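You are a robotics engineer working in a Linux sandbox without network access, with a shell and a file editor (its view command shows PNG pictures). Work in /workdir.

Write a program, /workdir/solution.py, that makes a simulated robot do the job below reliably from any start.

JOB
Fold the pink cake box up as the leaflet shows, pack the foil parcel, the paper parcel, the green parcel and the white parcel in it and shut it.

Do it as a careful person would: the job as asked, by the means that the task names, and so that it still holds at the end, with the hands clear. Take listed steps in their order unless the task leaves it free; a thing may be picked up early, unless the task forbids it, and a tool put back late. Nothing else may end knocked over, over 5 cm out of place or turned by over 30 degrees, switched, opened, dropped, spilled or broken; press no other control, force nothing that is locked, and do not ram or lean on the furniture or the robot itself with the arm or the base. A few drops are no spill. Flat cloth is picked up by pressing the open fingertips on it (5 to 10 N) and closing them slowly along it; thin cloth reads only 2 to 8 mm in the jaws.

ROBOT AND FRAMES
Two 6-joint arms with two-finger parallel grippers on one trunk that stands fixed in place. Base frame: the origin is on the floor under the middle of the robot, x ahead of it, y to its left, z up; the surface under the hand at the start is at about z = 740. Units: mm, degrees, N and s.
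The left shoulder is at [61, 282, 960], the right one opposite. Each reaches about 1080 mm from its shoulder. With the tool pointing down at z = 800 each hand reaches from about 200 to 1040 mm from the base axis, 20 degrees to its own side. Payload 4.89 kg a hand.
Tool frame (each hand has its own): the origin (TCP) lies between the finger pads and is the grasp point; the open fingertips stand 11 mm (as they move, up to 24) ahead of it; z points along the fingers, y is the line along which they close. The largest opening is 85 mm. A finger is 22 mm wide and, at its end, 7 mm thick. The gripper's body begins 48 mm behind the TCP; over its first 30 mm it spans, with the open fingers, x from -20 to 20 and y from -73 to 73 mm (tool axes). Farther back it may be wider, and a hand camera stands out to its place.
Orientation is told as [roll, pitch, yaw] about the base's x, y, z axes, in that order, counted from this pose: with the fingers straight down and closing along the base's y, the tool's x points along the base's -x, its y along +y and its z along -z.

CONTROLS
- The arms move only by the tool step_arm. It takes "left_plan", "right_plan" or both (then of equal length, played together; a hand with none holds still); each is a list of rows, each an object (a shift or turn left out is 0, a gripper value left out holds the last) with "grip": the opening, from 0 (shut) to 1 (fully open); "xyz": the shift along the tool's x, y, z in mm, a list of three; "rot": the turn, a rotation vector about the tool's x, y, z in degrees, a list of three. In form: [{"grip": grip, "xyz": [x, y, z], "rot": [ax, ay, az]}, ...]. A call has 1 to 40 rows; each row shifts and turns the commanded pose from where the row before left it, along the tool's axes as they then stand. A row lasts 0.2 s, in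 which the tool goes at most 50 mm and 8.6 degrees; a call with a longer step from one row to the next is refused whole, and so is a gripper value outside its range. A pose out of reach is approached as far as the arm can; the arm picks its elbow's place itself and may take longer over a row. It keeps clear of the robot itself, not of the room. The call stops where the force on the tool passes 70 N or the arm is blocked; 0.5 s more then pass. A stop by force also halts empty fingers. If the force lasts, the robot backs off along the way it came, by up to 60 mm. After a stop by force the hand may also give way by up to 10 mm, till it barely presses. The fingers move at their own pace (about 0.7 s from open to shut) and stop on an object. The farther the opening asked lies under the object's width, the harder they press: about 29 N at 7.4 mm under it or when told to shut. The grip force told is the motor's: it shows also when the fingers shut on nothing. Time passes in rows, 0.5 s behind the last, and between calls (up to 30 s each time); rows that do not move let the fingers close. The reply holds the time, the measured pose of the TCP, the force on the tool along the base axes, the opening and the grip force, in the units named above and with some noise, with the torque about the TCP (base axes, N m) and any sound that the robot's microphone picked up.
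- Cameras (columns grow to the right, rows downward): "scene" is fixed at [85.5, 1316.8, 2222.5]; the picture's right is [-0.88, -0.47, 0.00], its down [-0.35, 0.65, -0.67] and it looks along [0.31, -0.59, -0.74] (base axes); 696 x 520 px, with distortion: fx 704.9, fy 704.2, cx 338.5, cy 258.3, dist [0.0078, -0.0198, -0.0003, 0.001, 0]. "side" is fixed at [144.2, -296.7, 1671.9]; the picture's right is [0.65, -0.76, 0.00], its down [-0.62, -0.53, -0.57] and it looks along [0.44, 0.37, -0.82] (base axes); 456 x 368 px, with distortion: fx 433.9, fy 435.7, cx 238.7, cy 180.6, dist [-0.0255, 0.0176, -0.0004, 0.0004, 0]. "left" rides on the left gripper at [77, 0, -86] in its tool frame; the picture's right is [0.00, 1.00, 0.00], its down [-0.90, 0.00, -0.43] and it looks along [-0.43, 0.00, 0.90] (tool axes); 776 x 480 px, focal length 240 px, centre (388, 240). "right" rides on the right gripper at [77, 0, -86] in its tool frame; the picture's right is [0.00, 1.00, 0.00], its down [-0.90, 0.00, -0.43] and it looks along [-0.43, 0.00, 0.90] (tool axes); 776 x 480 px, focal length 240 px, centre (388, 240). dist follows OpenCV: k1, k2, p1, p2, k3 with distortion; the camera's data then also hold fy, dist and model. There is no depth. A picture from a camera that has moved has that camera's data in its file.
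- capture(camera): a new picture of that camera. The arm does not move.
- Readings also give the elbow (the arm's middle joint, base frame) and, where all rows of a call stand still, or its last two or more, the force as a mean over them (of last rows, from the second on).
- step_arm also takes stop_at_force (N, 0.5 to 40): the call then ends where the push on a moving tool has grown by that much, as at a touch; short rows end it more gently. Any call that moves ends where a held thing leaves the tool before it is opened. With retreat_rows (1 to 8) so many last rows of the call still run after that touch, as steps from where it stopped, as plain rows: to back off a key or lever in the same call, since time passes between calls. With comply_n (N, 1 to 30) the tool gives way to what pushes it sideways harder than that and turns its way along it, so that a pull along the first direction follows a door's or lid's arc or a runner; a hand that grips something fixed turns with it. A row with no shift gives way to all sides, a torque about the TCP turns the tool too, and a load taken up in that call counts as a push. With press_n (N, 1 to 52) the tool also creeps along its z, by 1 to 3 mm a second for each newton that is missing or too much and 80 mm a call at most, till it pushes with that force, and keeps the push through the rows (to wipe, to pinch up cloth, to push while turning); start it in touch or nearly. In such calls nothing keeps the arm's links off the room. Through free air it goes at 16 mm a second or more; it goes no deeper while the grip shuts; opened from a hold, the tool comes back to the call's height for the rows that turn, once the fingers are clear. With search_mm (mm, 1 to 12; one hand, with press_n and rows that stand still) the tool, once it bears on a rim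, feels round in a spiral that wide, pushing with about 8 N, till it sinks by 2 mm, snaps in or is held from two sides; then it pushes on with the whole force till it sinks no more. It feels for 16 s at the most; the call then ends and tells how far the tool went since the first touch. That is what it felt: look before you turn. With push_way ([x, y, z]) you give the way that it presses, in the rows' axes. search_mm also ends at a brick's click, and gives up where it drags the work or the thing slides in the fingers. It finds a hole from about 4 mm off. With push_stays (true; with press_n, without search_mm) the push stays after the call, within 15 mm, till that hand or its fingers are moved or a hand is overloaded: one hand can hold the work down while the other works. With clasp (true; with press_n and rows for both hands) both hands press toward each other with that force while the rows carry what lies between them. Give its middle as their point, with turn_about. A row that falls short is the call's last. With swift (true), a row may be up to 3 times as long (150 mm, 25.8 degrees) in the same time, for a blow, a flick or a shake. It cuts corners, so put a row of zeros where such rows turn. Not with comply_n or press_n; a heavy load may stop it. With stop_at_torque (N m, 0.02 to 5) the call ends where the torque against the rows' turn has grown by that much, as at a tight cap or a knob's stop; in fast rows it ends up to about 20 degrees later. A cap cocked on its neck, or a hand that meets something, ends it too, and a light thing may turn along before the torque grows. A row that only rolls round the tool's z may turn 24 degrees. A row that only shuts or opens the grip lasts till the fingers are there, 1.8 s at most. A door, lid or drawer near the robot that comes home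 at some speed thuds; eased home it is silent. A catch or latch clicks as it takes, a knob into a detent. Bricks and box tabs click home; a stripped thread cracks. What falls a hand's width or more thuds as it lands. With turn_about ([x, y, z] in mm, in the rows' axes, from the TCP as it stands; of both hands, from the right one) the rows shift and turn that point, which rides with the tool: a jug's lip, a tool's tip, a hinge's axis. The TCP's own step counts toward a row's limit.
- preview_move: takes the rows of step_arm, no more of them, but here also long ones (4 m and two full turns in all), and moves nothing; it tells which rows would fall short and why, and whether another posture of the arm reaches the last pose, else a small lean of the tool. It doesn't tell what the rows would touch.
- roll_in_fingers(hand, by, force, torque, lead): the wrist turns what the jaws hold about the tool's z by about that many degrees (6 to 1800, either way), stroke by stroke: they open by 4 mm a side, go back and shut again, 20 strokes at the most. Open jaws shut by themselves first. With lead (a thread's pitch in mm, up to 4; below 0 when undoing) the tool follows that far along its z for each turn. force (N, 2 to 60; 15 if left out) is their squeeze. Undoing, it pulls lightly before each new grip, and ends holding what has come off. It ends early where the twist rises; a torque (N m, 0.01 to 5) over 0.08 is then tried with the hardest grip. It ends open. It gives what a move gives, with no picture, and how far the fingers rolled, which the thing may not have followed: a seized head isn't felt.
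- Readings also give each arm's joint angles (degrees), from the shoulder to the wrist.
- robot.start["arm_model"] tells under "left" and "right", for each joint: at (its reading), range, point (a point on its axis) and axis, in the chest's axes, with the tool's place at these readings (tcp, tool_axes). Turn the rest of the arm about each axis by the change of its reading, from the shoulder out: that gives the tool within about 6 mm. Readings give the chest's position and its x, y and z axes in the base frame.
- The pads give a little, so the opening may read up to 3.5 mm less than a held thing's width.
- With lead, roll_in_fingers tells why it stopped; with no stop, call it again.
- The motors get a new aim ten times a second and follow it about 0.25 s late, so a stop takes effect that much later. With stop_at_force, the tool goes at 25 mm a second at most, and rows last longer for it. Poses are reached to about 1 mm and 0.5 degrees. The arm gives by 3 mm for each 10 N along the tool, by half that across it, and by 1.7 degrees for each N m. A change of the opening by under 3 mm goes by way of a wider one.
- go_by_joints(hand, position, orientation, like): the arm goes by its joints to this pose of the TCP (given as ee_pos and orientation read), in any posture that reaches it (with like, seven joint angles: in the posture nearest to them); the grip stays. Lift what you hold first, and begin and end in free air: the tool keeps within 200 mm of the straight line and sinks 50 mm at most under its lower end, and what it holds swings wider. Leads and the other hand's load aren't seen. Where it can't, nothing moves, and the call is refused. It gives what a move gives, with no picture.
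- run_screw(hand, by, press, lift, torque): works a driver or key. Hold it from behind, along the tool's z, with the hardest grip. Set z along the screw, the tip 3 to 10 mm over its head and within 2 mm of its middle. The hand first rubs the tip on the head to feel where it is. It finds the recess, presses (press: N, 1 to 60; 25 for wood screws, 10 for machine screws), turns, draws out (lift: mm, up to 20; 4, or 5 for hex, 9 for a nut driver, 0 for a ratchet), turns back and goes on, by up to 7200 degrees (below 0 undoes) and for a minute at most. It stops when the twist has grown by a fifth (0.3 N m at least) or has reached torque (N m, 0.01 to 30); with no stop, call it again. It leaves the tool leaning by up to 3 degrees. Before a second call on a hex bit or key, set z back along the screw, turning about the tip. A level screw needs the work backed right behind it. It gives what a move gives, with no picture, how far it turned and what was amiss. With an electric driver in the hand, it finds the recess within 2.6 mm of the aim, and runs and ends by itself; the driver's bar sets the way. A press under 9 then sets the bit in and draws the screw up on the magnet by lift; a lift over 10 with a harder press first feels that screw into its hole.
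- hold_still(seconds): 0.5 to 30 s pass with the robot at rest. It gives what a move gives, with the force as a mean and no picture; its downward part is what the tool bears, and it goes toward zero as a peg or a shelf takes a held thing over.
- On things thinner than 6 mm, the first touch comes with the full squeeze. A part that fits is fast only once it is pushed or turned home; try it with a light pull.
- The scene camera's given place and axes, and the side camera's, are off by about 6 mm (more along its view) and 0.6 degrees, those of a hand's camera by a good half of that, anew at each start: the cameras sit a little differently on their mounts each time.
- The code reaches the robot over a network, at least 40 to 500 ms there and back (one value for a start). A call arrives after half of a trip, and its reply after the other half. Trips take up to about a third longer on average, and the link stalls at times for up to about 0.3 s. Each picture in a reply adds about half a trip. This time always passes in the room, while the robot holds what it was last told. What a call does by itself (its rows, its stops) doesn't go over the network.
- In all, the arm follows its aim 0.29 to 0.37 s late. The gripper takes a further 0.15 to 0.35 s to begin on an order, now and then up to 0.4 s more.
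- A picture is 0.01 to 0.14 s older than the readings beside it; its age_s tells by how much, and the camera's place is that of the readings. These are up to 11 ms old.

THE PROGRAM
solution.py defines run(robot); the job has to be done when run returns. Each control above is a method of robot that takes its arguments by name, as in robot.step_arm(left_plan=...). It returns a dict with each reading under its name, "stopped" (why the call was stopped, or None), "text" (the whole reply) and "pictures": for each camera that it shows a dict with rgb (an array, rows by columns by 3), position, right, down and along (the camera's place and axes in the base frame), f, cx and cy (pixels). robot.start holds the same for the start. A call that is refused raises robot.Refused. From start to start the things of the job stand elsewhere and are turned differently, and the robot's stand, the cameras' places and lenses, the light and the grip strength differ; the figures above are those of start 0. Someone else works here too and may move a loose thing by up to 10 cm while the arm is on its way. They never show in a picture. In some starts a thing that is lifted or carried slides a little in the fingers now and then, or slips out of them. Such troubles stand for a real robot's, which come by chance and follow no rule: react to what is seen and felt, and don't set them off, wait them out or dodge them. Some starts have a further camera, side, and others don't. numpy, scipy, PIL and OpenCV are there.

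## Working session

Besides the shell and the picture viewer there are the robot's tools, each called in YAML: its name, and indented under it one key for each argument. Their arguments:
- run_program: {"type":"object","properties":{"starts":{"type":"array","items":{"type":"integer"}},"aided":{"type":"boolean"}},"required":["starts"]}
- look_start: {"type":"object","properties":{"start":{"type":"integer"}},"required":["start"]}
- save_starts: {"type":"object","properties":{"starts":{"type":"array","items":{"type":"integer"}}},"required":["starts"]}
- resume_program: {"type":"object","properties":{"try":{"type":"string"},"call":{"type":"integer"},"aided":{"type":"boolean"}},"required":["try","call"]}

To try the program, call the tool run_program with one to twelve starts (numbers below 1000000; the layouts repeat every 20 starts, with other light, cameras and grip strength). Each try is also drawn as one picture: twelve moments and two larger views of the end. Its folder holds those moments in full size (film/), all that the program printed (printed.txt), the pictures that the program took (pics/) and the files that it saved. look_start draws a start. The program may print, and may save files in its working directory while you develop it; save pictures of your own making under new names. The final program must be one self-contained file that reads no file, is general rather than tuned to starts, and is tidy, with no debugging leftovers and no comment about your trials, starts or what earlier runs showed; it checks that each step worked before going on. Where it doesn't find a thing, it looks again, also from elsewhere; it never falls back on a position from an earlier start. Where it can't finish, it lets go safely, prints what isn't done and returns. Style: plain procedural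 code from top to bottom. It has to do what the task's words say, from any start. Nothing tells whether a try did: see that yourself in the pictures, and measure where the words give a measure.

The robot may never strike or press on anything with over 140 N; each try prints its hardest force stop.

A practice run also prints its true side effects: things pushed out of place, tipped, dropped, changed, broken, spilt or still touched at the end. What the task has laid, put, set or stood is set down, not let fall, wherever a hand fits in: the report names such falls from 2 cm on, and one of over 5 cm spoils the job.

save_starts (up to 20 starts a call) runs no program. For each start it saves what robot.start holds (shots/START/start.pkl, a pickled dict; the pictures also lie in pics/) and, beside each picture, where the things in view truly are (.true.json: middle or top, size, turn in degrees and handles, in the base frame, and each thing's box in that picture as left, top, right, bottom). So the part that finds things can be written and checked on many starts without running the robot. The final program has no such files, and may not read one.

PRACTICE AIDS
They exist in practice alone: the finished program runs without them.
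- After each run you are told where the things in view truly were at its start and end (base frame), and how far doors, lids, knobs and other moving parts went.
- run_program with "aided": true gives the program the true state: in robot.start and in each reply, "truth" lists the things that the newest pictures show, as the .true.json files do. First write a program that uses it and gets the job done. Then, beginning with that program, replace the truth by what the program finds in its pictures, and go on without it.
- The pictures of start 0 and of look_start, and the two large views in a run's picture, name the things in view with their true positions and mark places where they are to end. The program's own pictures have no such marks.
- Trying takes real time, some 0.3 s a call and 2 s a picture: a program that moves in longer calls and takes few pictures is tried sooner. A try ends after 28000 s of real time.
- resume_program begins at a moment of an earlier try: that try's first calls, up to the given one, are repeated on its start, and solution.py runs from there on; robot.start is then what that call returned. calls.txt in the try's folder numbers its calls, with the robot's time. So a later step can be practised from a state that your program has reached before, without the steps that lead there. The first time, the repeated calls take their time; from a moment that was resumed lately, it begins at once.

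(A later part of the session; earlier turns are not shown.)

```bash
cd /workdir; cat src/a_base.py src/b_move.py src/h_run.py
```

```text
"""Folds the pink cake box, packs the four parcels and shuts it.

Box frame: the origin lies on the table under the middle of the box's floor, u points
toward the lid, v to the left of that and z up. A side is +1 (left) or -1 (right).
"""
import contextlib
import re
from types import SimpleNamespace

import cv2
import numpy as np
from scipy.ndimage import map_coordinates
from scipy.optimize import least_squares, minimize
from scipy.spatial.transform import Rotation

TABLE = 740.0
UP = np.array([0.0, 0.0, 1.0])
DOWNWARD = np.diag([-1.0, 1.0, -1.0])
HAND = {1: 'left', -1: 'right'}
EAR_IN = 65

S = SimpleNamespace()


class Trouble(Exception):
    """A step went wrong, and may be tried again."""


class GiveUp(Exception):
    """The job cannot be finished."""


# ---------------------------------------------------------------- geometry

def vec(*parts):
    return np.array(parts, float)


def sin(degrees):
    return np.sin(np.radians(degrees))


def cos(degrees):
    return np.cos(np.radians(degrees))


def unit(v):
    return v / np.linalg.norm(v)


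def turn(axis, degrees):
    x, y, z = unit(vec(*axis))
    k = np.array([[0, -z, y], [z, 0, -x], [-y, x, 0]])
    return np.eye(3) + sin(degrees) * k + (1 - cos(degrees)) * k @ k


def wrap(angle, period=360):
    return (angle + period / 2) % period - period / 2


def on_table(place, points):
    """Base-frame points from those in the frame of a thing that lies at (x, y, angle)."""
    return np.asarray(points, float) @ turn(UP, place[2]).T + vec(place[0], place[1], TABLE)


def in_frame(place, points):
    return (np.asarray(points, float) - vec(place[0], place[1], TABLE)) @ turn(UP, place[2])


# ---------------------------------------------------------------- the card

def cut_blank():
    """The panels as they lie flat: name -> (parent, point on the crease, outward way, outline)."""
    def mirrored(half):
        return half + [(u, -v) for u, v in reversed(half)]

    panels = {
        'floor': (None, None, None, mirrored([(-66, 105.8), (66, 105.8)])),
        'front wall': ('floor', (-66, 0), (-1, 0), mirrored([(-118, 0.1), (-121, 8), (-129, 11), (-129, 103.5), (-66, 103.5)])),
        'back wall': ('floor', (66, 0), (1, 0), mirrored([(66, 103.5), (130, 103.5)])),
        'lid': ('back wall', (130, 0), (1, 0), mirrored([(130, 97.5), (259.6, 97.5)])),
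        'flap': ('lid', (259.6, 0), (1, 0), mirrored([(259.6, 94), (301, 94), (310, 91.6), (316.6, 85), (319, 76)])),
    }
    ear = [(67.5, 103.5), (128, 103.5), (128, 140), (112, 165.5), (67.5, 165.5)]
    wing = [(133, 97.5), (134, 107.5), (139, 118), (147, 127.5), (168, 142.5), (188, 155), (237, 155), (257, 97.5)]
    for s, side in HAND.items():
        for name, parent, crease, outline in (
                ('front ear', 'front wall', 103.5, [(-u, v) for u, v in ear]),
                ('back ear', 'back wall', 103.5, ear),
                ('outer wall', 'floor', 105.8, [(-66, 105.8), (66, 105.8), (66, 169.7), (-66, 169.7)]),
                ('wall top', side + ' outer wall', 169.7, [(-64, 169.7), (64, 169.7), (64, 174.6), (-64, 174.6)]),
                ('inner wall', side + ' wall top', 174.6, [(-62, 174.6), (62, 174.6), (60, 237.5), (-60, 237.5)]),
                ('wing', 'lid', 97.5, wing)):
            panels[f'{side} {name}'] = (parent, (0, s * crease), (0, s), [(u, s * v) for u, v in outline])
    return panels


PANELS = cut_blank()
OUTLINES = {name: np.array([(u, v, 0.9) for u, v in panel[3]]) for name, panel in PANELS.items()}


def folded(folds, points=OUTLINES):
    """Where the panels' points come to lie, in the box frame, with the creases at these angles."""
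    frames = {'floor': (np.eye(3), np.zeros(3))}
    for name, (parent, crease, outward, _) in PANELS.items():
        if parent:
            axes, shift = frames[parent]
            bend = turn((outward[1], -outward[0], 0), folds.get(name, 0))
            pivot = vec(*crease, 0.9)
            frames[name] = (axes @ bend, shift + axes @ (pivot - bend @ pivot))
    return {name: p @ frames[name][0].T + frames[name][1] for name, p in points.items()}


def along_outline(corners, step):
    """Points along a closed outline."""
    points = []
    for a, b in zip(corners, np.roll(corners, -1, axis=0)):
        count = max(1, int(np.linalg.norm(b - a) / step))
        points += [a + (b - a) * (k + 0.5) / count for k in range(count)]
    return np.array(points)


RIMS = {name: along_outline(outline, 5) for name, outline in OUTLINES.items()}


# ---------------------------------------------------------------- moving the hands
# A pose is (TCP, tool axes, opening in mm or None), in the base frame.

def tool(yaw=0, to_u=0, to_v=0):
    """Tool axes with the fingers down, turned by yaw, the hand then leaning toward +u and +v."""
    lean = np.hypot(to_u, to_v)
    return (turn((-to_v, to_u, 0), lean) if lean else np.eye(3)) @ turn(UP, yaw) @ DOWNWARD


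def pointing(fingers, camera_side):
    z = unit(fingers)
    x = unit(camera_side - z * (camera_side @ z))
    return np.array([x, np.cross(z, x), z]).T


def tips(opening):
    """How far the fingertips stand ahead of the TCP."""
    return np.interp(opening, [0, 20, 40, 60, 85], [24, 23.3, 21.3, 17.8, 11])


def pose(tip, axes, opening=None, ahead=24, place=None):
    """The pose that brings the fingertips to a point, with point and axes in the box frame."""
    place = S.place if place is None else place
    axes = turn(UP, place[2]) @ axes
    return on_table(place, tip) - axes[:, 2] * ahead, axes, opening


def shifted(old, shift=(0, 0, 0), opening=None):
    return old[0] + turn(UP, S.place[2]) @ vec(*shift), old[1], opening


def backed(old, distance, opening=None):
    return old[0] - old[1][:, 2] * distance, old[1], opening


def lifted(old, height):
    return vec(*old[0][:2], max(old[0][2], TABLE + height)), old[1], old[2]


def measured(hand):
    axes = Rotation.from_euler('xyz', S.reply[hand + '_orientation'], degrees=True).as_matrix() @ DOWNWARD
    return vec(*S.reply[hand + '_ee_pos']), axes, None


def opening_of(hand):
    return S.reply[hand + '_width']


def tip_of(hand):
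    position, axes, _ = measured(hand)
    return in_frame(S.place, position + axes[:, 2] * tips(opening_of(hand)))


def split(start, way, speed, spin):
    steps = []
    for old, new in zip([start] + way, way):
        twist = Rotation.from_matrix(old[1].T @ new[1]).as_rotvec(degrees=True)
        count = int(np.ceil(max(1, np.linalg.norm(new[0] - old[0]) / speed, np.linalg.norm(twist) / spin) - 0.001))
        for part in np.arange(1, count + 1) / count:
            axes = old[1] @ Rotation.from_rotvec(twist * part, degrees=True).as_matrix()
            steps.append((old[0] + (new[0] - old[0]) * part, axes, new[2]))
    return steps


def rows_for(hand, steps):
    rows = []
    for old, new in zip([S.aim[hand]] + steps, steps):
        rows.append({'xyz': (old[1].T @ (new[0] - old[0])).tolist(),
                     'rot': Rotation.from_matrix(old[1].T @ new[1]).as_rotvec(degrees=True).tolist()})
        if new[2] is not None:
            rows[-1]['grip'] = float(np.clip(new[2] / 85, 0, 1))
    return rows


def note(reply):
    S.reply = reply
    S.clicks += sum(line.count('click') for line in reply['text'].splitlines() if 'heard' in line)


def track_aim(hand, steps, jolt):
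    """Rows start from the commanded pose, which cannot be read and which touches shift. A Kalman filter keeps track of it."""
    def spread(mm, degrees):
        return np.diag(np.repeat([mm, degrees], 3) ** 2)

    position, axes, _ = measured(hand)
    before, last = ([S.aim[hand]] + steps)[-2:]
    carry = np.eye(6)
    carry[:3, 3:] = np.radians(np.cross(np.eye(3), last[0] - S.aim[hand][0]).T)
    doubt = carry @ S.doubt[hand] @ carry.T + spread(*jolt)
    load = np.linalg.norm(S.reply[hand + '_wrist_force'])
    noise = spread(0.5 + 0.04 * np.linalg.norm(last[0] - before[0]) + 0.5 * load, 0.25 + 0.05 * load)
    gain = doubt @ np.linalg.inv(doubt + noise)
    fix = gain @ np.r_[position - last[0], Rotation.from_matrix(axes @ last[1].T).as_rotvec(degrees=True)]
    S.doubt[hand] = doubt - gain @ doubt
    S.aim[hand] = last[0] + fix[:3], Rotation.from_rotvec(fix[3:], degrees=True).as_matrix() @ last[1], None


def send(steps, **options):
    """One call of step_arm. Tells why the call ended early, if it did."""
    try:
        note(S.robot.step_arm(**{hand + '_plan': rows_for(hand, steps[hand]) for hand in steps}, **options))
    except S.robot.Refused as refusal:
        raise Trouble(f'a move was refused ({refusal})')
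    text = S.reply['text']
    stop = 'out of reach' if 'out of reach' in text else 'touch' if 'as much as was asked' in text else S.reply['stopped']
    for hand, way in steps.items():
        here = measured(hand)
        if stop == 'touch':
            track_aim(hand, [min(split(S.aim[hand], way, 0.25, 0.25), key=lambda step: np.linalg.norm(step[0] - here[0]))], (1, 0.5))
        elif stop:
            track_aim(hand, [here] * 2, (4, 1))
        elif 'press_n' in options:
            track_aim(hand, [(here[0], way[-1][1])] * 2, (6, 0.3))
        else:
            track_aim(hand, way, (0.1, 0.02))
    return stop


def move(hand, way, speed=45, spin=8, carrying=False, **options):
    """Takes a hand through poses, by so many mm and degrees a row. Tells whether a touch ended it."""
    S.pressing.discard(hand)
    while way:
        steps = split(S.aim[hand], way, speed, spin)
        sent, way = steps[:40], steps[40:]
        stop = send({hand: sent}, **options)
        if stop == 'touch':
            return True
        if stop and 'held thing left' in S.reply['text'] and not carrying:
            way = steps[int(re.search(r'stopped in row (\d+)', S.reply['text'])[1]) - 1:]
        elif stop:
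            raise Trouble(f'the {hand} hand was stopped: {stop}')
    return False


def press(hand, direction, force, way=None, speed=3, **options):
    """Pushes along a direction of the box frame, standing still or through some poses."""
    push_way = S.aim[hand][1].T @ turn(UP, S.place[2]) @ direction
    move(hand, way or [S.aim[hand]] * 4, speed, press_n=force, push_way=push_way.tolist(), **options)
    if options.get('push_stays'):
        S.pressing.add(hand)


def grip(hand, opening):
    move(hand, [shifted(S.aim[hand], opening=opening)] * 4)


def wait(seconds):
    note(S.robot.hold_still(seconds=seconds))


def reach(hand, goal, height, speed=45):
    """Up to a height over the table, across, and down to a pose."""
    move(hand, [lifted(S.aim[hand], height), lifted(goal, height), goal], speed)


def hold_down(hand, spot, axes, force, opening=0, slide=0):
    """Pins a thing to the table; the push stays while the other hand works. The hand may come down a little farther along u."""
    def at(height, along=0):
        return pose((spot[0] + along, spot[1], low + height), axes, opening, tips(opening))

    low = 11 * np.sqrt(1 - axes[2, 2] ** 2)
    reach(hand, at(10, slide), 150)
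    if slide:
        move(hand, [at(8)], speed=5)
    if not move(hand, [at(-6)], speed=1, stop_at_force=3) or tip_of(hand)[2] > low + 9:
        raise Trouble('the fingers did not come down where they should')
    press(hand, -UP, force, push_stays=True)


def back_off(hand, distance=80):
    """Lets go of any card and draws the fingers out the way that they point."""
    if 1 < opening_of(hand) < 15:
        move(hand, [shifted(S.aim[hand], opening=28)] * 4, stop_at_force=40)
    move(hand, [backed(S.aim[hand], distance)], speed=25)


def let_go():
    for hand in sorted(HAND.values(), key=lambda hand: hand in S.pressing):
        if S.aim[hand][0][2] < TABLE + 200 or 1 < opening_of(hand) < 15:
            try:
                back_off(hand)
            except Trouble as trouble:
                print(f'While letting go: {trouble}')


def one_by_one(goals):
    """Takes the hands to their poses in turn. Arms that stand in each other's way first step aside."""
    for _ in range(3):
        with contextlib.suppress(Trouble):
            for hand, goal in goals.items():
                reach(hand, goal, 300)
            return
        for s, hand in HAND.items():
            with contextlib.suppress(Trouble):
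                move(hand, [(S.aim[hand][0] + vec(0, s * 100, 0), S.aim[hand][1], None)], speed=20)
    raise Trouble('the arms are blocked')


def travel(goals):
    """Both hands go high over the table to their poses, or else to their resting places; at once if they can."""
    resting = {hand: (vec(440, 240 + s * 420, TABLE + 360), DOWNWARD, 85) for s, hand in HAND.items() if hand not in goals}
    targets = {**resting, **goals}
    ways = {hand: [S.aim[hand]] * 4 * (hand in goals) + [lifted(S.aim[hand], 300), lifted(goal, 300), goal, goal] for hand, goal in targets.items()}
    while ways:
        steps = {hand: split(S.aim[hand], way, 48, 8.4) for hand, way in ways.items()}
        count = min(40, max(map(len, steps.values())))
        if send({hand: (way + way[-1:] * count)[:count] for hand, way in steps.items()}):
            return one_by_one(targets)
        ways = {hand: way[count:] for hand, way in steps.items() if way[count:]}


# ---------------------------------------------------------------- the job

def astray():
    """How far the box is from where the hands work on it. With the lid half over it, it stays where it is."""
    return 0 if S.station is None or lid_slope() > 110 else np.linalg.norm((S.place - S.station) * (1, 1, 2))


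def carry_to_station():
    if S.locked:
        carry_by_side_wall(max(S.locked), S.station)
    else:
        carry_by_front_wall(S.station, False)


def insist(what, is_done, act, check):
    """Acts, clears the hands and checks by a look, till the thing is seen to be done. A box that has strayed is first fetched back."""
    leeway = 45
    for _ in range(6):
        if is_done():
            return
        try:
            if astray() > leeway:
                carry_to_station()
            else:
                act()
        except Trouble as trouble:
            print(f'While trying to {what}: {trouble}')
            leeway = 25
        let_go()
        try:
            check()
        except Trouble as trouble:
            raise GiveUp(f'{what}: {trouble}')
    if not is_done():
        raise GiveUp(what)


def fold(what, least, act, *also_moved):
    """A folding step: it is done when the creases named stand at their least angles."""
    insist(what, lambda: all(S.folds[name] >= angle for name, angle in least.items()), act, lambda: look([*least, *also_moved]))


def bring_to(wish, *hand_spots):
    S.station = free_place(vec(*wish), footprint(*hand_spots))
    insist('move the box to where the hands can work on it', lambda: astray() < 16, carry_to_station, look)


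def fold_end_walls():
    insist('slide the blank clear', lambda: overhang() < 0 and S.cover is None, slide_blank, survey)
    fold('lift the front wall', {'front wall': 45}, lift_front_wall)
    goal = free_place(vec(480, 240, -20), footprint((212, -205)))
    fold('fold the front wall', {'front wall': 79}, lambda: carry_by_front_wall(goal, True))
    bring_to(goal, (212, -205))
    fold('lift the right wing', {'right wing': 17}, lift_wing)
    fold('fold the back wall', {'back wall': 78}, fold_back_wall, 'lid', 'right wing')


def fold_sides():
    bring_to((510, 280, 0), (-8, -270), (-8, 280), (110, -220), (110, 230))
    for s, side in HAND.items():
        fold(f'fold in the {side} ears', {f'{side} front ear': EAR_IN, f'{side} back ear': EAR_IN}, lambda: fold_ears(s))
    for s, side in HAND.items():
        fold(f'raise the {side} wall', {f'{side} outer wall': 40}, lambda: raise_outer_wall(s))
    lock_side(-1)
    bring_to((520, 200, 0), (0, -150), (0, 260))
    lock_side(1)


def lock_side(s):
    wall = f'{HAND[s]} outer wall'
    insist(f'lock the {HAND[s]} wall', lambda: s in S.locked and S.folds[wall] > 75, lambda: roll_inner_wall(s), lambda: look([wall]))


def fold_lid_parts():
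    bring_to((465, 162, 10))
    for s in (-1, 1):
        fold(f'fold the {HAND[s]} wing', {f'{HAND[s]} wing': 84}, lambda: fold_wing(s), 'lid')
    fold('fold the tuck flap', {'flap': 50}, fold_flap, 'lid')


def stow(name, seat):
    """A parcel that has slipped into the box does not count: it is taken up again and set down."""
    def is_stowed():
        return S.set_down == name and any(abs(spot[2]) < 20 for spot in packed_between(seat - 18, seat + 18))

    stowed = S.packed
    insist(f'pack the {name} parcel', is_stowed, lambda: pack(name, seat, stowed), look_into_box)


def pack_parcels():
    """Each parcel is set down near the middle, where the jaws have room, and then pushed aside."""
    stow('foil', 35)
    stow('paper', -35)
    insist('make room in the box', lambda: not packed_between(-62, 62), spread_pair, look_into_box)
    stow('green', 8)
    insist('make room in the box', lambda: not packed_between(-50, 30), nudge_third, look_into_box)
    stow('white', -16)


def run(robot):
    S.robot, S.reply, S.pressing, S.station = robot, robot.start, set(), None
    S.clicks, S.locked = 0, set()
    S.packed, S.set_down, S.cream = [], None, np.log([205, 195, 162])
    S.aim = {hand: measured(hand) for hand in HAND.values()}
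    S.doubt = {hand: np.diag([1, 1, 1, 0.1, 0.1, 0.1]) for hand in HAND.values()}
    S.mount = {hand: np.zeros(6) for hand in HAND.values()}
    S.place, S.folds, S.seen_folds = np.zeros(3), dict.fromkeys(PANELS, 0.0), dict.fromkeys(PANELS, 0.0)
    try:
        survey()
        fold_end_walls()
        fold_sides()
        fold_lid_parts()
        pack_parcels()
        fold('shut the lid', {'lid': 85}, shut_lid)
        print('The box is folded, packed and shut.')
    except (GiveUp, Trouble) as reason:
        print(f'Not done, nor what follows it: {reason}')
        let_go()
        with contextlib.suppress(Trouble):
            travel({})
```

```bash
cd /workdir; cat src/c_see.py src/d_room.py src/e_look.py; cat dev/drops.py dev/off.py
```

```text
# ---------------------------------------------------------------- pictures

# Half of the open gripper as its own camera sees it: pixels from the middle column, and rows.
OPEN_GRIPPER = [(0, 392), (85, 392), (76, 330), (76, 272), (108, 272), (166, 330), (258, 350), (380, 480)]


def make_view(hand, picture):
    """A hand camera's picture, with the maps that the fits below work on."""
    rgb = cv2.GaussianBlur(picture['rgb'].astype(np.float32), (0, 0), 0.7) + 8
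    red, green, blue = rgb.transpose(2, 0, 1)
    tint = (red - green) / (red + green) - 0.7 * np.maximum((green - blue) / (green + blue), -0.03)
    # In glare the red channel clips, and the card looks paler.
    least = np.interp(red, [245, 262], [0.095, 0.04])
    pink = cv2.morphologyEx((tint > least).astype(np.uint8), cv2.MORPH_CLOSE, np.ones((3, 3), np.uint8))
    hidden = np.ones_like(pink)
    hidden[3:-3, 3:-3] = 0
    cv2.fillPoly(hidden, [np.array([(picture['cx'] + s * dx, y) for s in (-1, 1) for dx, y in OPEN_GRIPPER[::s]], np.int32)], 1)
    depth = cv2.distanceTransform(1 - pink, cv2.DIST_L2, 5) - cv2.distanceTransform(pink, cv2.DIST_L2, 5) + pink - 0.5
    return SimpleNamespace(
        hand=hand, rgb=rgb, shade=np.log(rgb).transpose(2, 0, 1).copy(), pink=pink, hidden=hidden, depth=cv2.GaussianBlur(depth, (0, 0), 0.8),
        votes=(2.0 * pink - 1).astype(np.float32) * (1 - hidden),
        position=vec(*picture['position']), axes=np.array([picture[k] for k in ('right', 'down', 'along')], float).T,
        f=picture['f'], centre=vec(picture['cx'], picture['cy']))


def camera_of(view, mount=None):
    """The camera's place and axes, with the error of its mount taken out."""
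    mount = S.mount[view.hand] if mount is None else mount
    return view.position + view.axes @ mount[:3], view.axes @ Rotation.from_rotvec(mount[3:], degrees=True).as_matrix()


def to_pixels(view, points, mount=None):
    position, axes = camera_of(view, mount)
    p = (points - position) @ axes
    return p[..., :2] / np.maximum(p[..., 2:], 10) * view.f + view.centre


def to_plane(view, pixels, z):
    position, axes = camera_of(view)
    rays = np.c_[(pixels - view.centre) / view.f, np.ones(len(pixels))] @ axes.T
    return position + rays * ((z - position[2]) / np.minimum(rays[:, 2], -0.05))[:, None]


def sample(image, pixels, outside=0.0):
    return map_coordinates(image, pixels.T[::-1], order=1, cval=outside, output=float)


def draw_box(view, place, folds):
    mask = np.zeros(view.pink.shape, np.uint8)
    for outline in folded(folds).values():
        cv2.fillPoly(mask, [np.round(to_pixels(view, on_table(place, outline)) * 8).astype(np.int32)], 1, shift=3)
    return mask


def pink_covered(views, place, folds):
    """Pink pixels less others under the box, as it would show."""
    return sum(cv2.sumElems(view.votes * draw_box(view, place, folds))[0] for view in views)


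def skyline(view, place, folds):
    """For each panel, the points of its rim that lie on the box's visible outline."""
    inner = cv2.erode(draw_box(view, place, folds), np.ones((5, 5), np.uint8))
    points = {}
    for name, rim in folded(folds, RIMS).items():
        pixels = to_pixels(view, on_table(place, rim))
        points[name] = RIMS[name][(sample(inner, pixels) < 0.2) & (sample(view.hidden, pixels, 1) < 0.1)]
    return points


def fit_outline(views, place, folds, loose=(), mounts=()):
    """Draws the box's outline onto the pictures. The creases and camera mounts named may give too.

    Returns the place, the folds, the mounts and the share of the outline that was found."""
    def unpack(x):
        bent = dict(folds, **dict(zip(loose, x[3:])))
        moved = dict(S.mount, **dict(zip(mounts, x[3 + len(loose):].reshape(-1, 6))))
        return x[:3], bent, moved

    def misses(x):
        at, bent, moved = unpack(x)
        gaps = []
        for view, points in zip(views, skylines):
            rim = on_table(at, np.vstack(list(folded(bent, points).values())))
            gaps.append(sample(view.depth, to_pixels(view, rim, moved[view.hand]), 30))
        return np.concatenate(gaps)

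    def cost(x):
        gaps = misses(x)
        return np.r_[np.sign(gaps) * reach * np.sqrt(np.log1p((gaps / reach) ** 2)), (x - first) / spread]

    first = x = np.concatenate([place, [folds.get(name, 0) for name in loose]] + [S.mount[hand] for hand in mounts])
    spread = np.array([50, 50, 20] + [4] * len(loose) + [1.5, 1.5, 1.5, 0.15, 0.15, 0.15] * len(mounts))
    for reach in (6, 2.5, 1):
        skylines = [skyline(view, *unpack(x)[:2]) for view in views]
        x = x + least_squares(lambda d: cost(x + d), np.zeros(len(x)), diff_step=None, max_nfev=15).x
    gaps = misses(x)
    return (*unpack(x), np.sum(abs(gaps) < 2) / max(len(gaps), 60))


def search_box(view, folds):
    """The best place for the box over the greatest pink patch on the table, or None."""
    count, blobs, stats, middles = cv2.connectedComponentsWithStats(cv2.morphologyEx(view.pink, cv2.MORPH_OPEN, np.ones((7, 7), np.uint8)))
    best = (0, None)
    for blob in np.argsort(-stats[1:, cv2.CC_STAT_AREA])[:2] + 1:
        middle = to_plane(view, np.argwhere(blobs == blob)[::7, ::-1], TABLE).mean(axis=0)
        for angle in range(-180, 180, 10):
            place = vec(*middle[:2], angle)
            for _ in range(2):
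                shown = np.argwhere(draw_box(view, place, folds)[::3, ::3] > view.hidden[::3, ::3]) * 3
                if len(shown):
                    place[:2] += (middle - to_plane(view, shown[:, ::-1], TABLE).mean(axis=0))[:2]
            best = max(best, (pink_covered([view], place, folds), place), key=lambda found: found[0])
    return best[1]


# ---------------------------------------------------------------- room on the table

CELL = 4
CELLS = np.stack(np.meshgrid(np.arange(160, 1040, CELL), np.arange(-400, 800, CELL), TABLE, indexing='ij'), axis=-1)[:, :, 0]


def map_table(views):
    """The table's front edge as a line, and for each cell how far off the nearest other thing stands."""
    marked, seen = np.zeros((2, *CELLS.shape[:2]))
    for view in views:
        shade = np.log(cv2.GaussianBlur(view.rgb, (0, 0), 1))
        slope = np.hypot(*np.gradient(shade, axis=(0, 1))).max(axis=2)
        unseen = view.hidden | cv2.dilate(draw_box(view, S.place, S.folds) & view.pink, np.ones((9, 9), np.uint8))
        pixels = to_pixels(view, CELLS.reshape(-1, 3))
        shown = sample(unseen, pixels, 1).reshape(seen.shape) < 0.1
        rough = shown & (sample(slope, pixels).reshape(seen.shape) > 0.03)
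        marked += shown * cv2.dilate(rough.astype(np.uint8), np.ones((3, 3), np.uint8))
        seen += shown
    blocked = marked > 0.7 * seen

    # The front edge is a long thin line, beyond the robot's own stand and with bare table behind it.
    x, y = CELLS[..., 0], CELLS[..., 1]
    ledge = marked - np.roll(marked, -5, axis=0)
    lines = [(slant, x0) for slant in np.arange(-0.12, 0.13, 0.01) for x0 in range(198, 430, CELL)]
    front = max(lines, key=lambda line: np.sum(ledge[abs(x - np.polyval(line, y)) < CELL]))
    blocked &= x > np.polyval(front, y) + 16
    _, blobs, stats, _ = cv2.connectedComponentsWithStats(blocked.astype(np.uint8))
    blocked &= stats[blobs, cv2.CC_STAT_AREA] > 40
    return front, CELL * cv2.distanceTransform((~blocked).astype(np.uint8), cv2.DIST_L2, 5)


def find_cover(views):
    """Where something lies on the flat blank, or None."""
    points = on_table(S.place, np.vstack([0.85 * rim + 0.15 * rim.mean(axis=0) for rim in RIMS.values()]))
    bare = np.any([sample(view.votes, to_pixels(view, points)) > 0 for view in views], axis=0)
    return points[~bare].mean(axis=0) if np.sum(~bare) > 3 else None


def crowding(place, points):
    """How hard these points of the box frame come up against other things."""
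    cells = (on_table(place, points) - CELLS[0, 0])[:, :2] / CELL
    return np.sum(np.maximum(0, 14 - sample(S.room, cells[:, ::-1])) ** 2) / 10


def footprint(*hand_spots):
    rim = np.vstack(list(folded(S.folds, RIMS).values()))
    return np.vstack([rim[rim[:, 2] < 45]] + [[(u + du, v + dv, 0) for du in range(-20, 21, 5) for dv in (-10, 0)] for u, v in hand_spots])


def free_place(wish, points):
    """The place nearest to the wished one where these points of the box frame have room."""
    wish = vec(max(wish[0], np.polyval(S.front, wish[1]) + 95), *wish[1:])
    offsets = [vec(dx, dy, da) for dx in range(-20, 21, 10) for dy in range(-80, 81, 10) for da in range(-10, 11, 5)]
    return wish + min(offsets, key=lambda d: crowding(wish + d, points) + np.linalg.norm(d * (2, 1, 4)))


def free_route(start, goal):
    """Places from here to there, bowed as far as it takes to get the card past other things."""
    def route(bow):
        def middle(place):
            return np.r_[on_table(place, (70, 0, 0))[:2], place[2]]
        line = [middle(start) + k * (middle(goal) - middle(start)) + bow * min(1, 4 * k, 4 - 4 * k) for k in np.linspace(0, 1, 25)]
        return [np.r_[on_table(place, (-70, 0, 0))[:2], place[2]] for place in line]

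    points = footprint()
    bows = [vec(dx, dy, 0) for dx in range(-100, 61, 20) for dy in range(-60, 61, 15)]
    return route(min(bows, key=lambda bow: np.mean([crowding(place, points) for place in route(bow)]) + np.linalg.norm(bow) / 3))


# ---------------------------------------------------------------- looking at the box

def snap(hand):
    return make_view(hand, S.robot.capture(camera=hand)['pictures'][hand])


def view_from(hand, x, y, height, yaw):
    """A picture taken with the hand's camera at this height over a point of the table."""
    axes = tool(yaw)
    travel({hand: (vec(x, y, TABLE + height) - axes @ vec(77, 0, -86), axes, 85)})
    return snap(hand)


def wide_views(offset):
    return [view_from('right', x + offset, y, 490, yaw) for x, y, yaw in ((430, 0, 0), (540, 0, 90), (660, 100, 170))]


def find_box(views, folds):
    guesses = [guess for guess in (search_box(view, folds) for view in views) if guess is not None]
    return max(guesses, key=lambda guess: pink_covered(views, guess, folds), default=None)


def survey():
    """Finds the flat blank, and by it the errors of the camera mounts; then maps the table."""
    for offset in (0, 60, -40):
        views = wide_views(offset)
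        place = find_box(views, S.folds)
        if place is None:
            continue
        x, y, _ = on_table(place, (70, 0, 0))
        views += [view_from('left', x - 110, y, 470, 0), view_from('left', min(x, 560), y + 110, 450, -90)]
        travel({})
        place, _, mount, share = fit_outline(views, place, S.folds, mounts=('left', 'right'))
        if share > 0.55:
            S.place, S.mount = vec(*place[:2], wrap(place[2] - 45) + 45), mount
            S.front, S.room = map_table(views)
            S.cover = find_cover(views)
            return
    raise GiveUp('the flat box was not found')


def measure_box(views, place, folds, creases):
    """Tries every angle for the creases in doubt, then fits the whole outline."""
    def merit(name, angle):
        return pink_covered(views, place, {**folds, name: angle}) - abs(angle - expected[name])

    expected = dict(folds)
    loose = [name for name in ('front wall', 'back wall', 'lid', 'flap', 'left outer wall', 'right outer wall') if folds[name]]
    for _ in range(2):
        place, folds, _, _ = fit_outline(views, place, folds, loose)
        for name in creases:
            folds[name] = max([folds[name], *range(-60 if name == 'lid' else -30 if 'ear' in name else 0, 121, 6)], key=lambda angle: merit(name, angle))
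    place, folds, _, share = fit_outline(views, place, folds, sorted({*loose, *creases}))
    return place, folds, share


def look(creases=()):
    """Finds the box anew, first where it should be, and measures the creases named. It may also be as it was seen last."""
    def best_fit(places):
        fits = [measure_box(views, place, folds, creases) for place, folds in zip(places, shapes) if place is not None]
        merits = [pink_covered(views, place, folds) * (0.97 if k else 1) for k, (place, folds, _) in enumerate(fits)]
        return fits[np.argmax(merits)] if fits else (None, None, 0)

    x, y, _ = on_table(S.place, (30, 0, 0))
    views = [view_from('left', x - 30, y, 400, 0), view_from('right', x, y - 190, 370, 90)]
    shapes = [S.folds] + [S.seen_folds] * (S.seen_folds != S.folds)
    place, folds, share = best_fit([S.place] * 2)
    for offset in (0, 60):
        if share < 0.6:
            views += wide_views(offset)
            place, folds, share = best_fit([find_box(views, folds) for folds in shapes])
    if share < 0.5:
        raise GiveUp('the box was not found again')
    S.place, S.folds, S.seen_folds = vec(*place[:2], wrap(place[2] - 45) + 45), folds, dict(folds)
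    travel({})


import random
def stow(name, seat):
    def is_stowed():
        return S.set_down == name and any(abs(spot[2]) < 20 for spot in packed_between(seat - 18, seat + 18))
    stowed = S.packed
    rnd = random.Random(int(S.place[0] * 1000))
    for k, v_open in enumerate((rnd.uniform(-205, -140), rnd.uniform(-140, -70))):
        st = SimpleNamespace(done=False)
        def drop():
            def in_box(u, v, height): return pose((u, v, height), tool(), ahead=22)
            parcel, S.set_down = take(name, stowed), None
            log('TAKEN', name)
            move('right', [over_parcel(parcel, 45)], speed=10, carrying=True)
            move('right', [over_parcel(parcel, 95), in_box(-12, v_open - 60, 95)], speed=30, carrying=True)
            w = parcel.size[1] + 12
            way = [in_box(-12, v_open + d, 95)[:2] + ((w if d >= 0 else None),) for d in (-30, 0, 30, 60, 90) if v_open + d < 20]
            move('right', way, speed=31)
            st.done = True
        def check():
            look_into_box(); t = D.T[name + ' parcel']
            log(f"CASE {name} open{v_open:.0f} done{st.done} at", in_frame(S.place, t['centre']).round(), f"yaw{wrap(t['yaw'] - S.place[2], 180):.0f} tilt{t.get('tilt')}")
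        insist(f'drop the {name} parcel', lambda: st.done, drop, check)
    insist(f'pack the {name} parcel', is_stowed, lambda: pack(name, seat, stowed), look_into_box)
    log('STOWED', name)
import sys,glob,json,time; sys.path.insert(0,'/workdir/dev')
for f in sorted(glob.glob('/workdir/src/*.py')): exec(compile(open(f).read(),f,'exec'))
np.set_printoptions(precision=2,suppress=True,linewidth=170)
S.mount={'left':np.zeros(6),'right':np.zeros(6)}
def load(p):
    d=json.load(open(p[:-4]+'.json')); d['rgb']=cv2.imread(p)[...,::-1]; return make_view(p[:-4].split('_')[-1],d)
def views(run): return [load(p) for p in sorted(glob.glob(f'/workdir/runs/{run}/pics/*.png')) if '/000' not in p and ('left' in p or 'right' in p)]
def overlay(v,place,folds,k=1):
    im=cv2.resize((v.rgb[...,::-1]-8).clip(0,255).astype(np.uint8),None,fx=k,fy=k,interpolation=cv2.INTER_CUBIC)
    for o in folded(folds).values(): cv2.polylines(im,[np.round(((to_pixels(v,on_table(place,o))+.5)*k-.5)*8).astype(np.int32)],True,(0,255,0),1,cv2.LINE_AA,3)
    return im
PIV={'front wall':(-66,0),'back wall':(66,0),'left outer wall':(0,105.8),'right outer wall':(0,-105.8),'left wall top':(0,169.7),'right wall top':(0,-169.7),'tuck flap':(259.6,0),'lid':(130,0),'left inner wall':(0,174.6),'right inner wall':(0,-174.6)}
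def true_flat(T):
    P=[(PIV[n],T[n]['pivot'][:2]) for n in PIV if n in T]; A,B=(np.array([complex(*p[i]) for p in P]) for i in(0,1))
    z=np.sum((B-B.mean())*np.conj(A-A.mean())); z/=abs(z); c=B.mean()-z*A.mean(); return vec(c.real,c.imag,np.degrees(np.angle(z)))
import pickle
def looks(run):
    f=open(f'/workdir/runs/{run}/looks.pkl','rb'); L=[]
    while True:
        try: L.append(pickle.load(f))
        except EOFError: break
    caps=[int(l.split()[0]) for l in open(f'/workdir/runs/{run}/calls.txt') if 'capture' in l]; files=[p for p in sorted(glob.glob(f'/workdir/runs/{run}/pics/*.png'),key=lambda p:int(p.split('/')[-1].split('_')[0])) if '/000' not in p]
    m=dict(zip(caps,files))
    for l in L: l['files']=[m[n] for n,c in l['pics']]; l['call']=l['pics'][-1][0] if l['pics'] else -1
    return L
def tfolds(l):
    f=dict(l['after'][1]); f.update({n:l['T'][n]['now'] for n in f if n in l['T'] and 'now' in l['T'][n]}); return f
S.cream=np.log([205,195,162])
```

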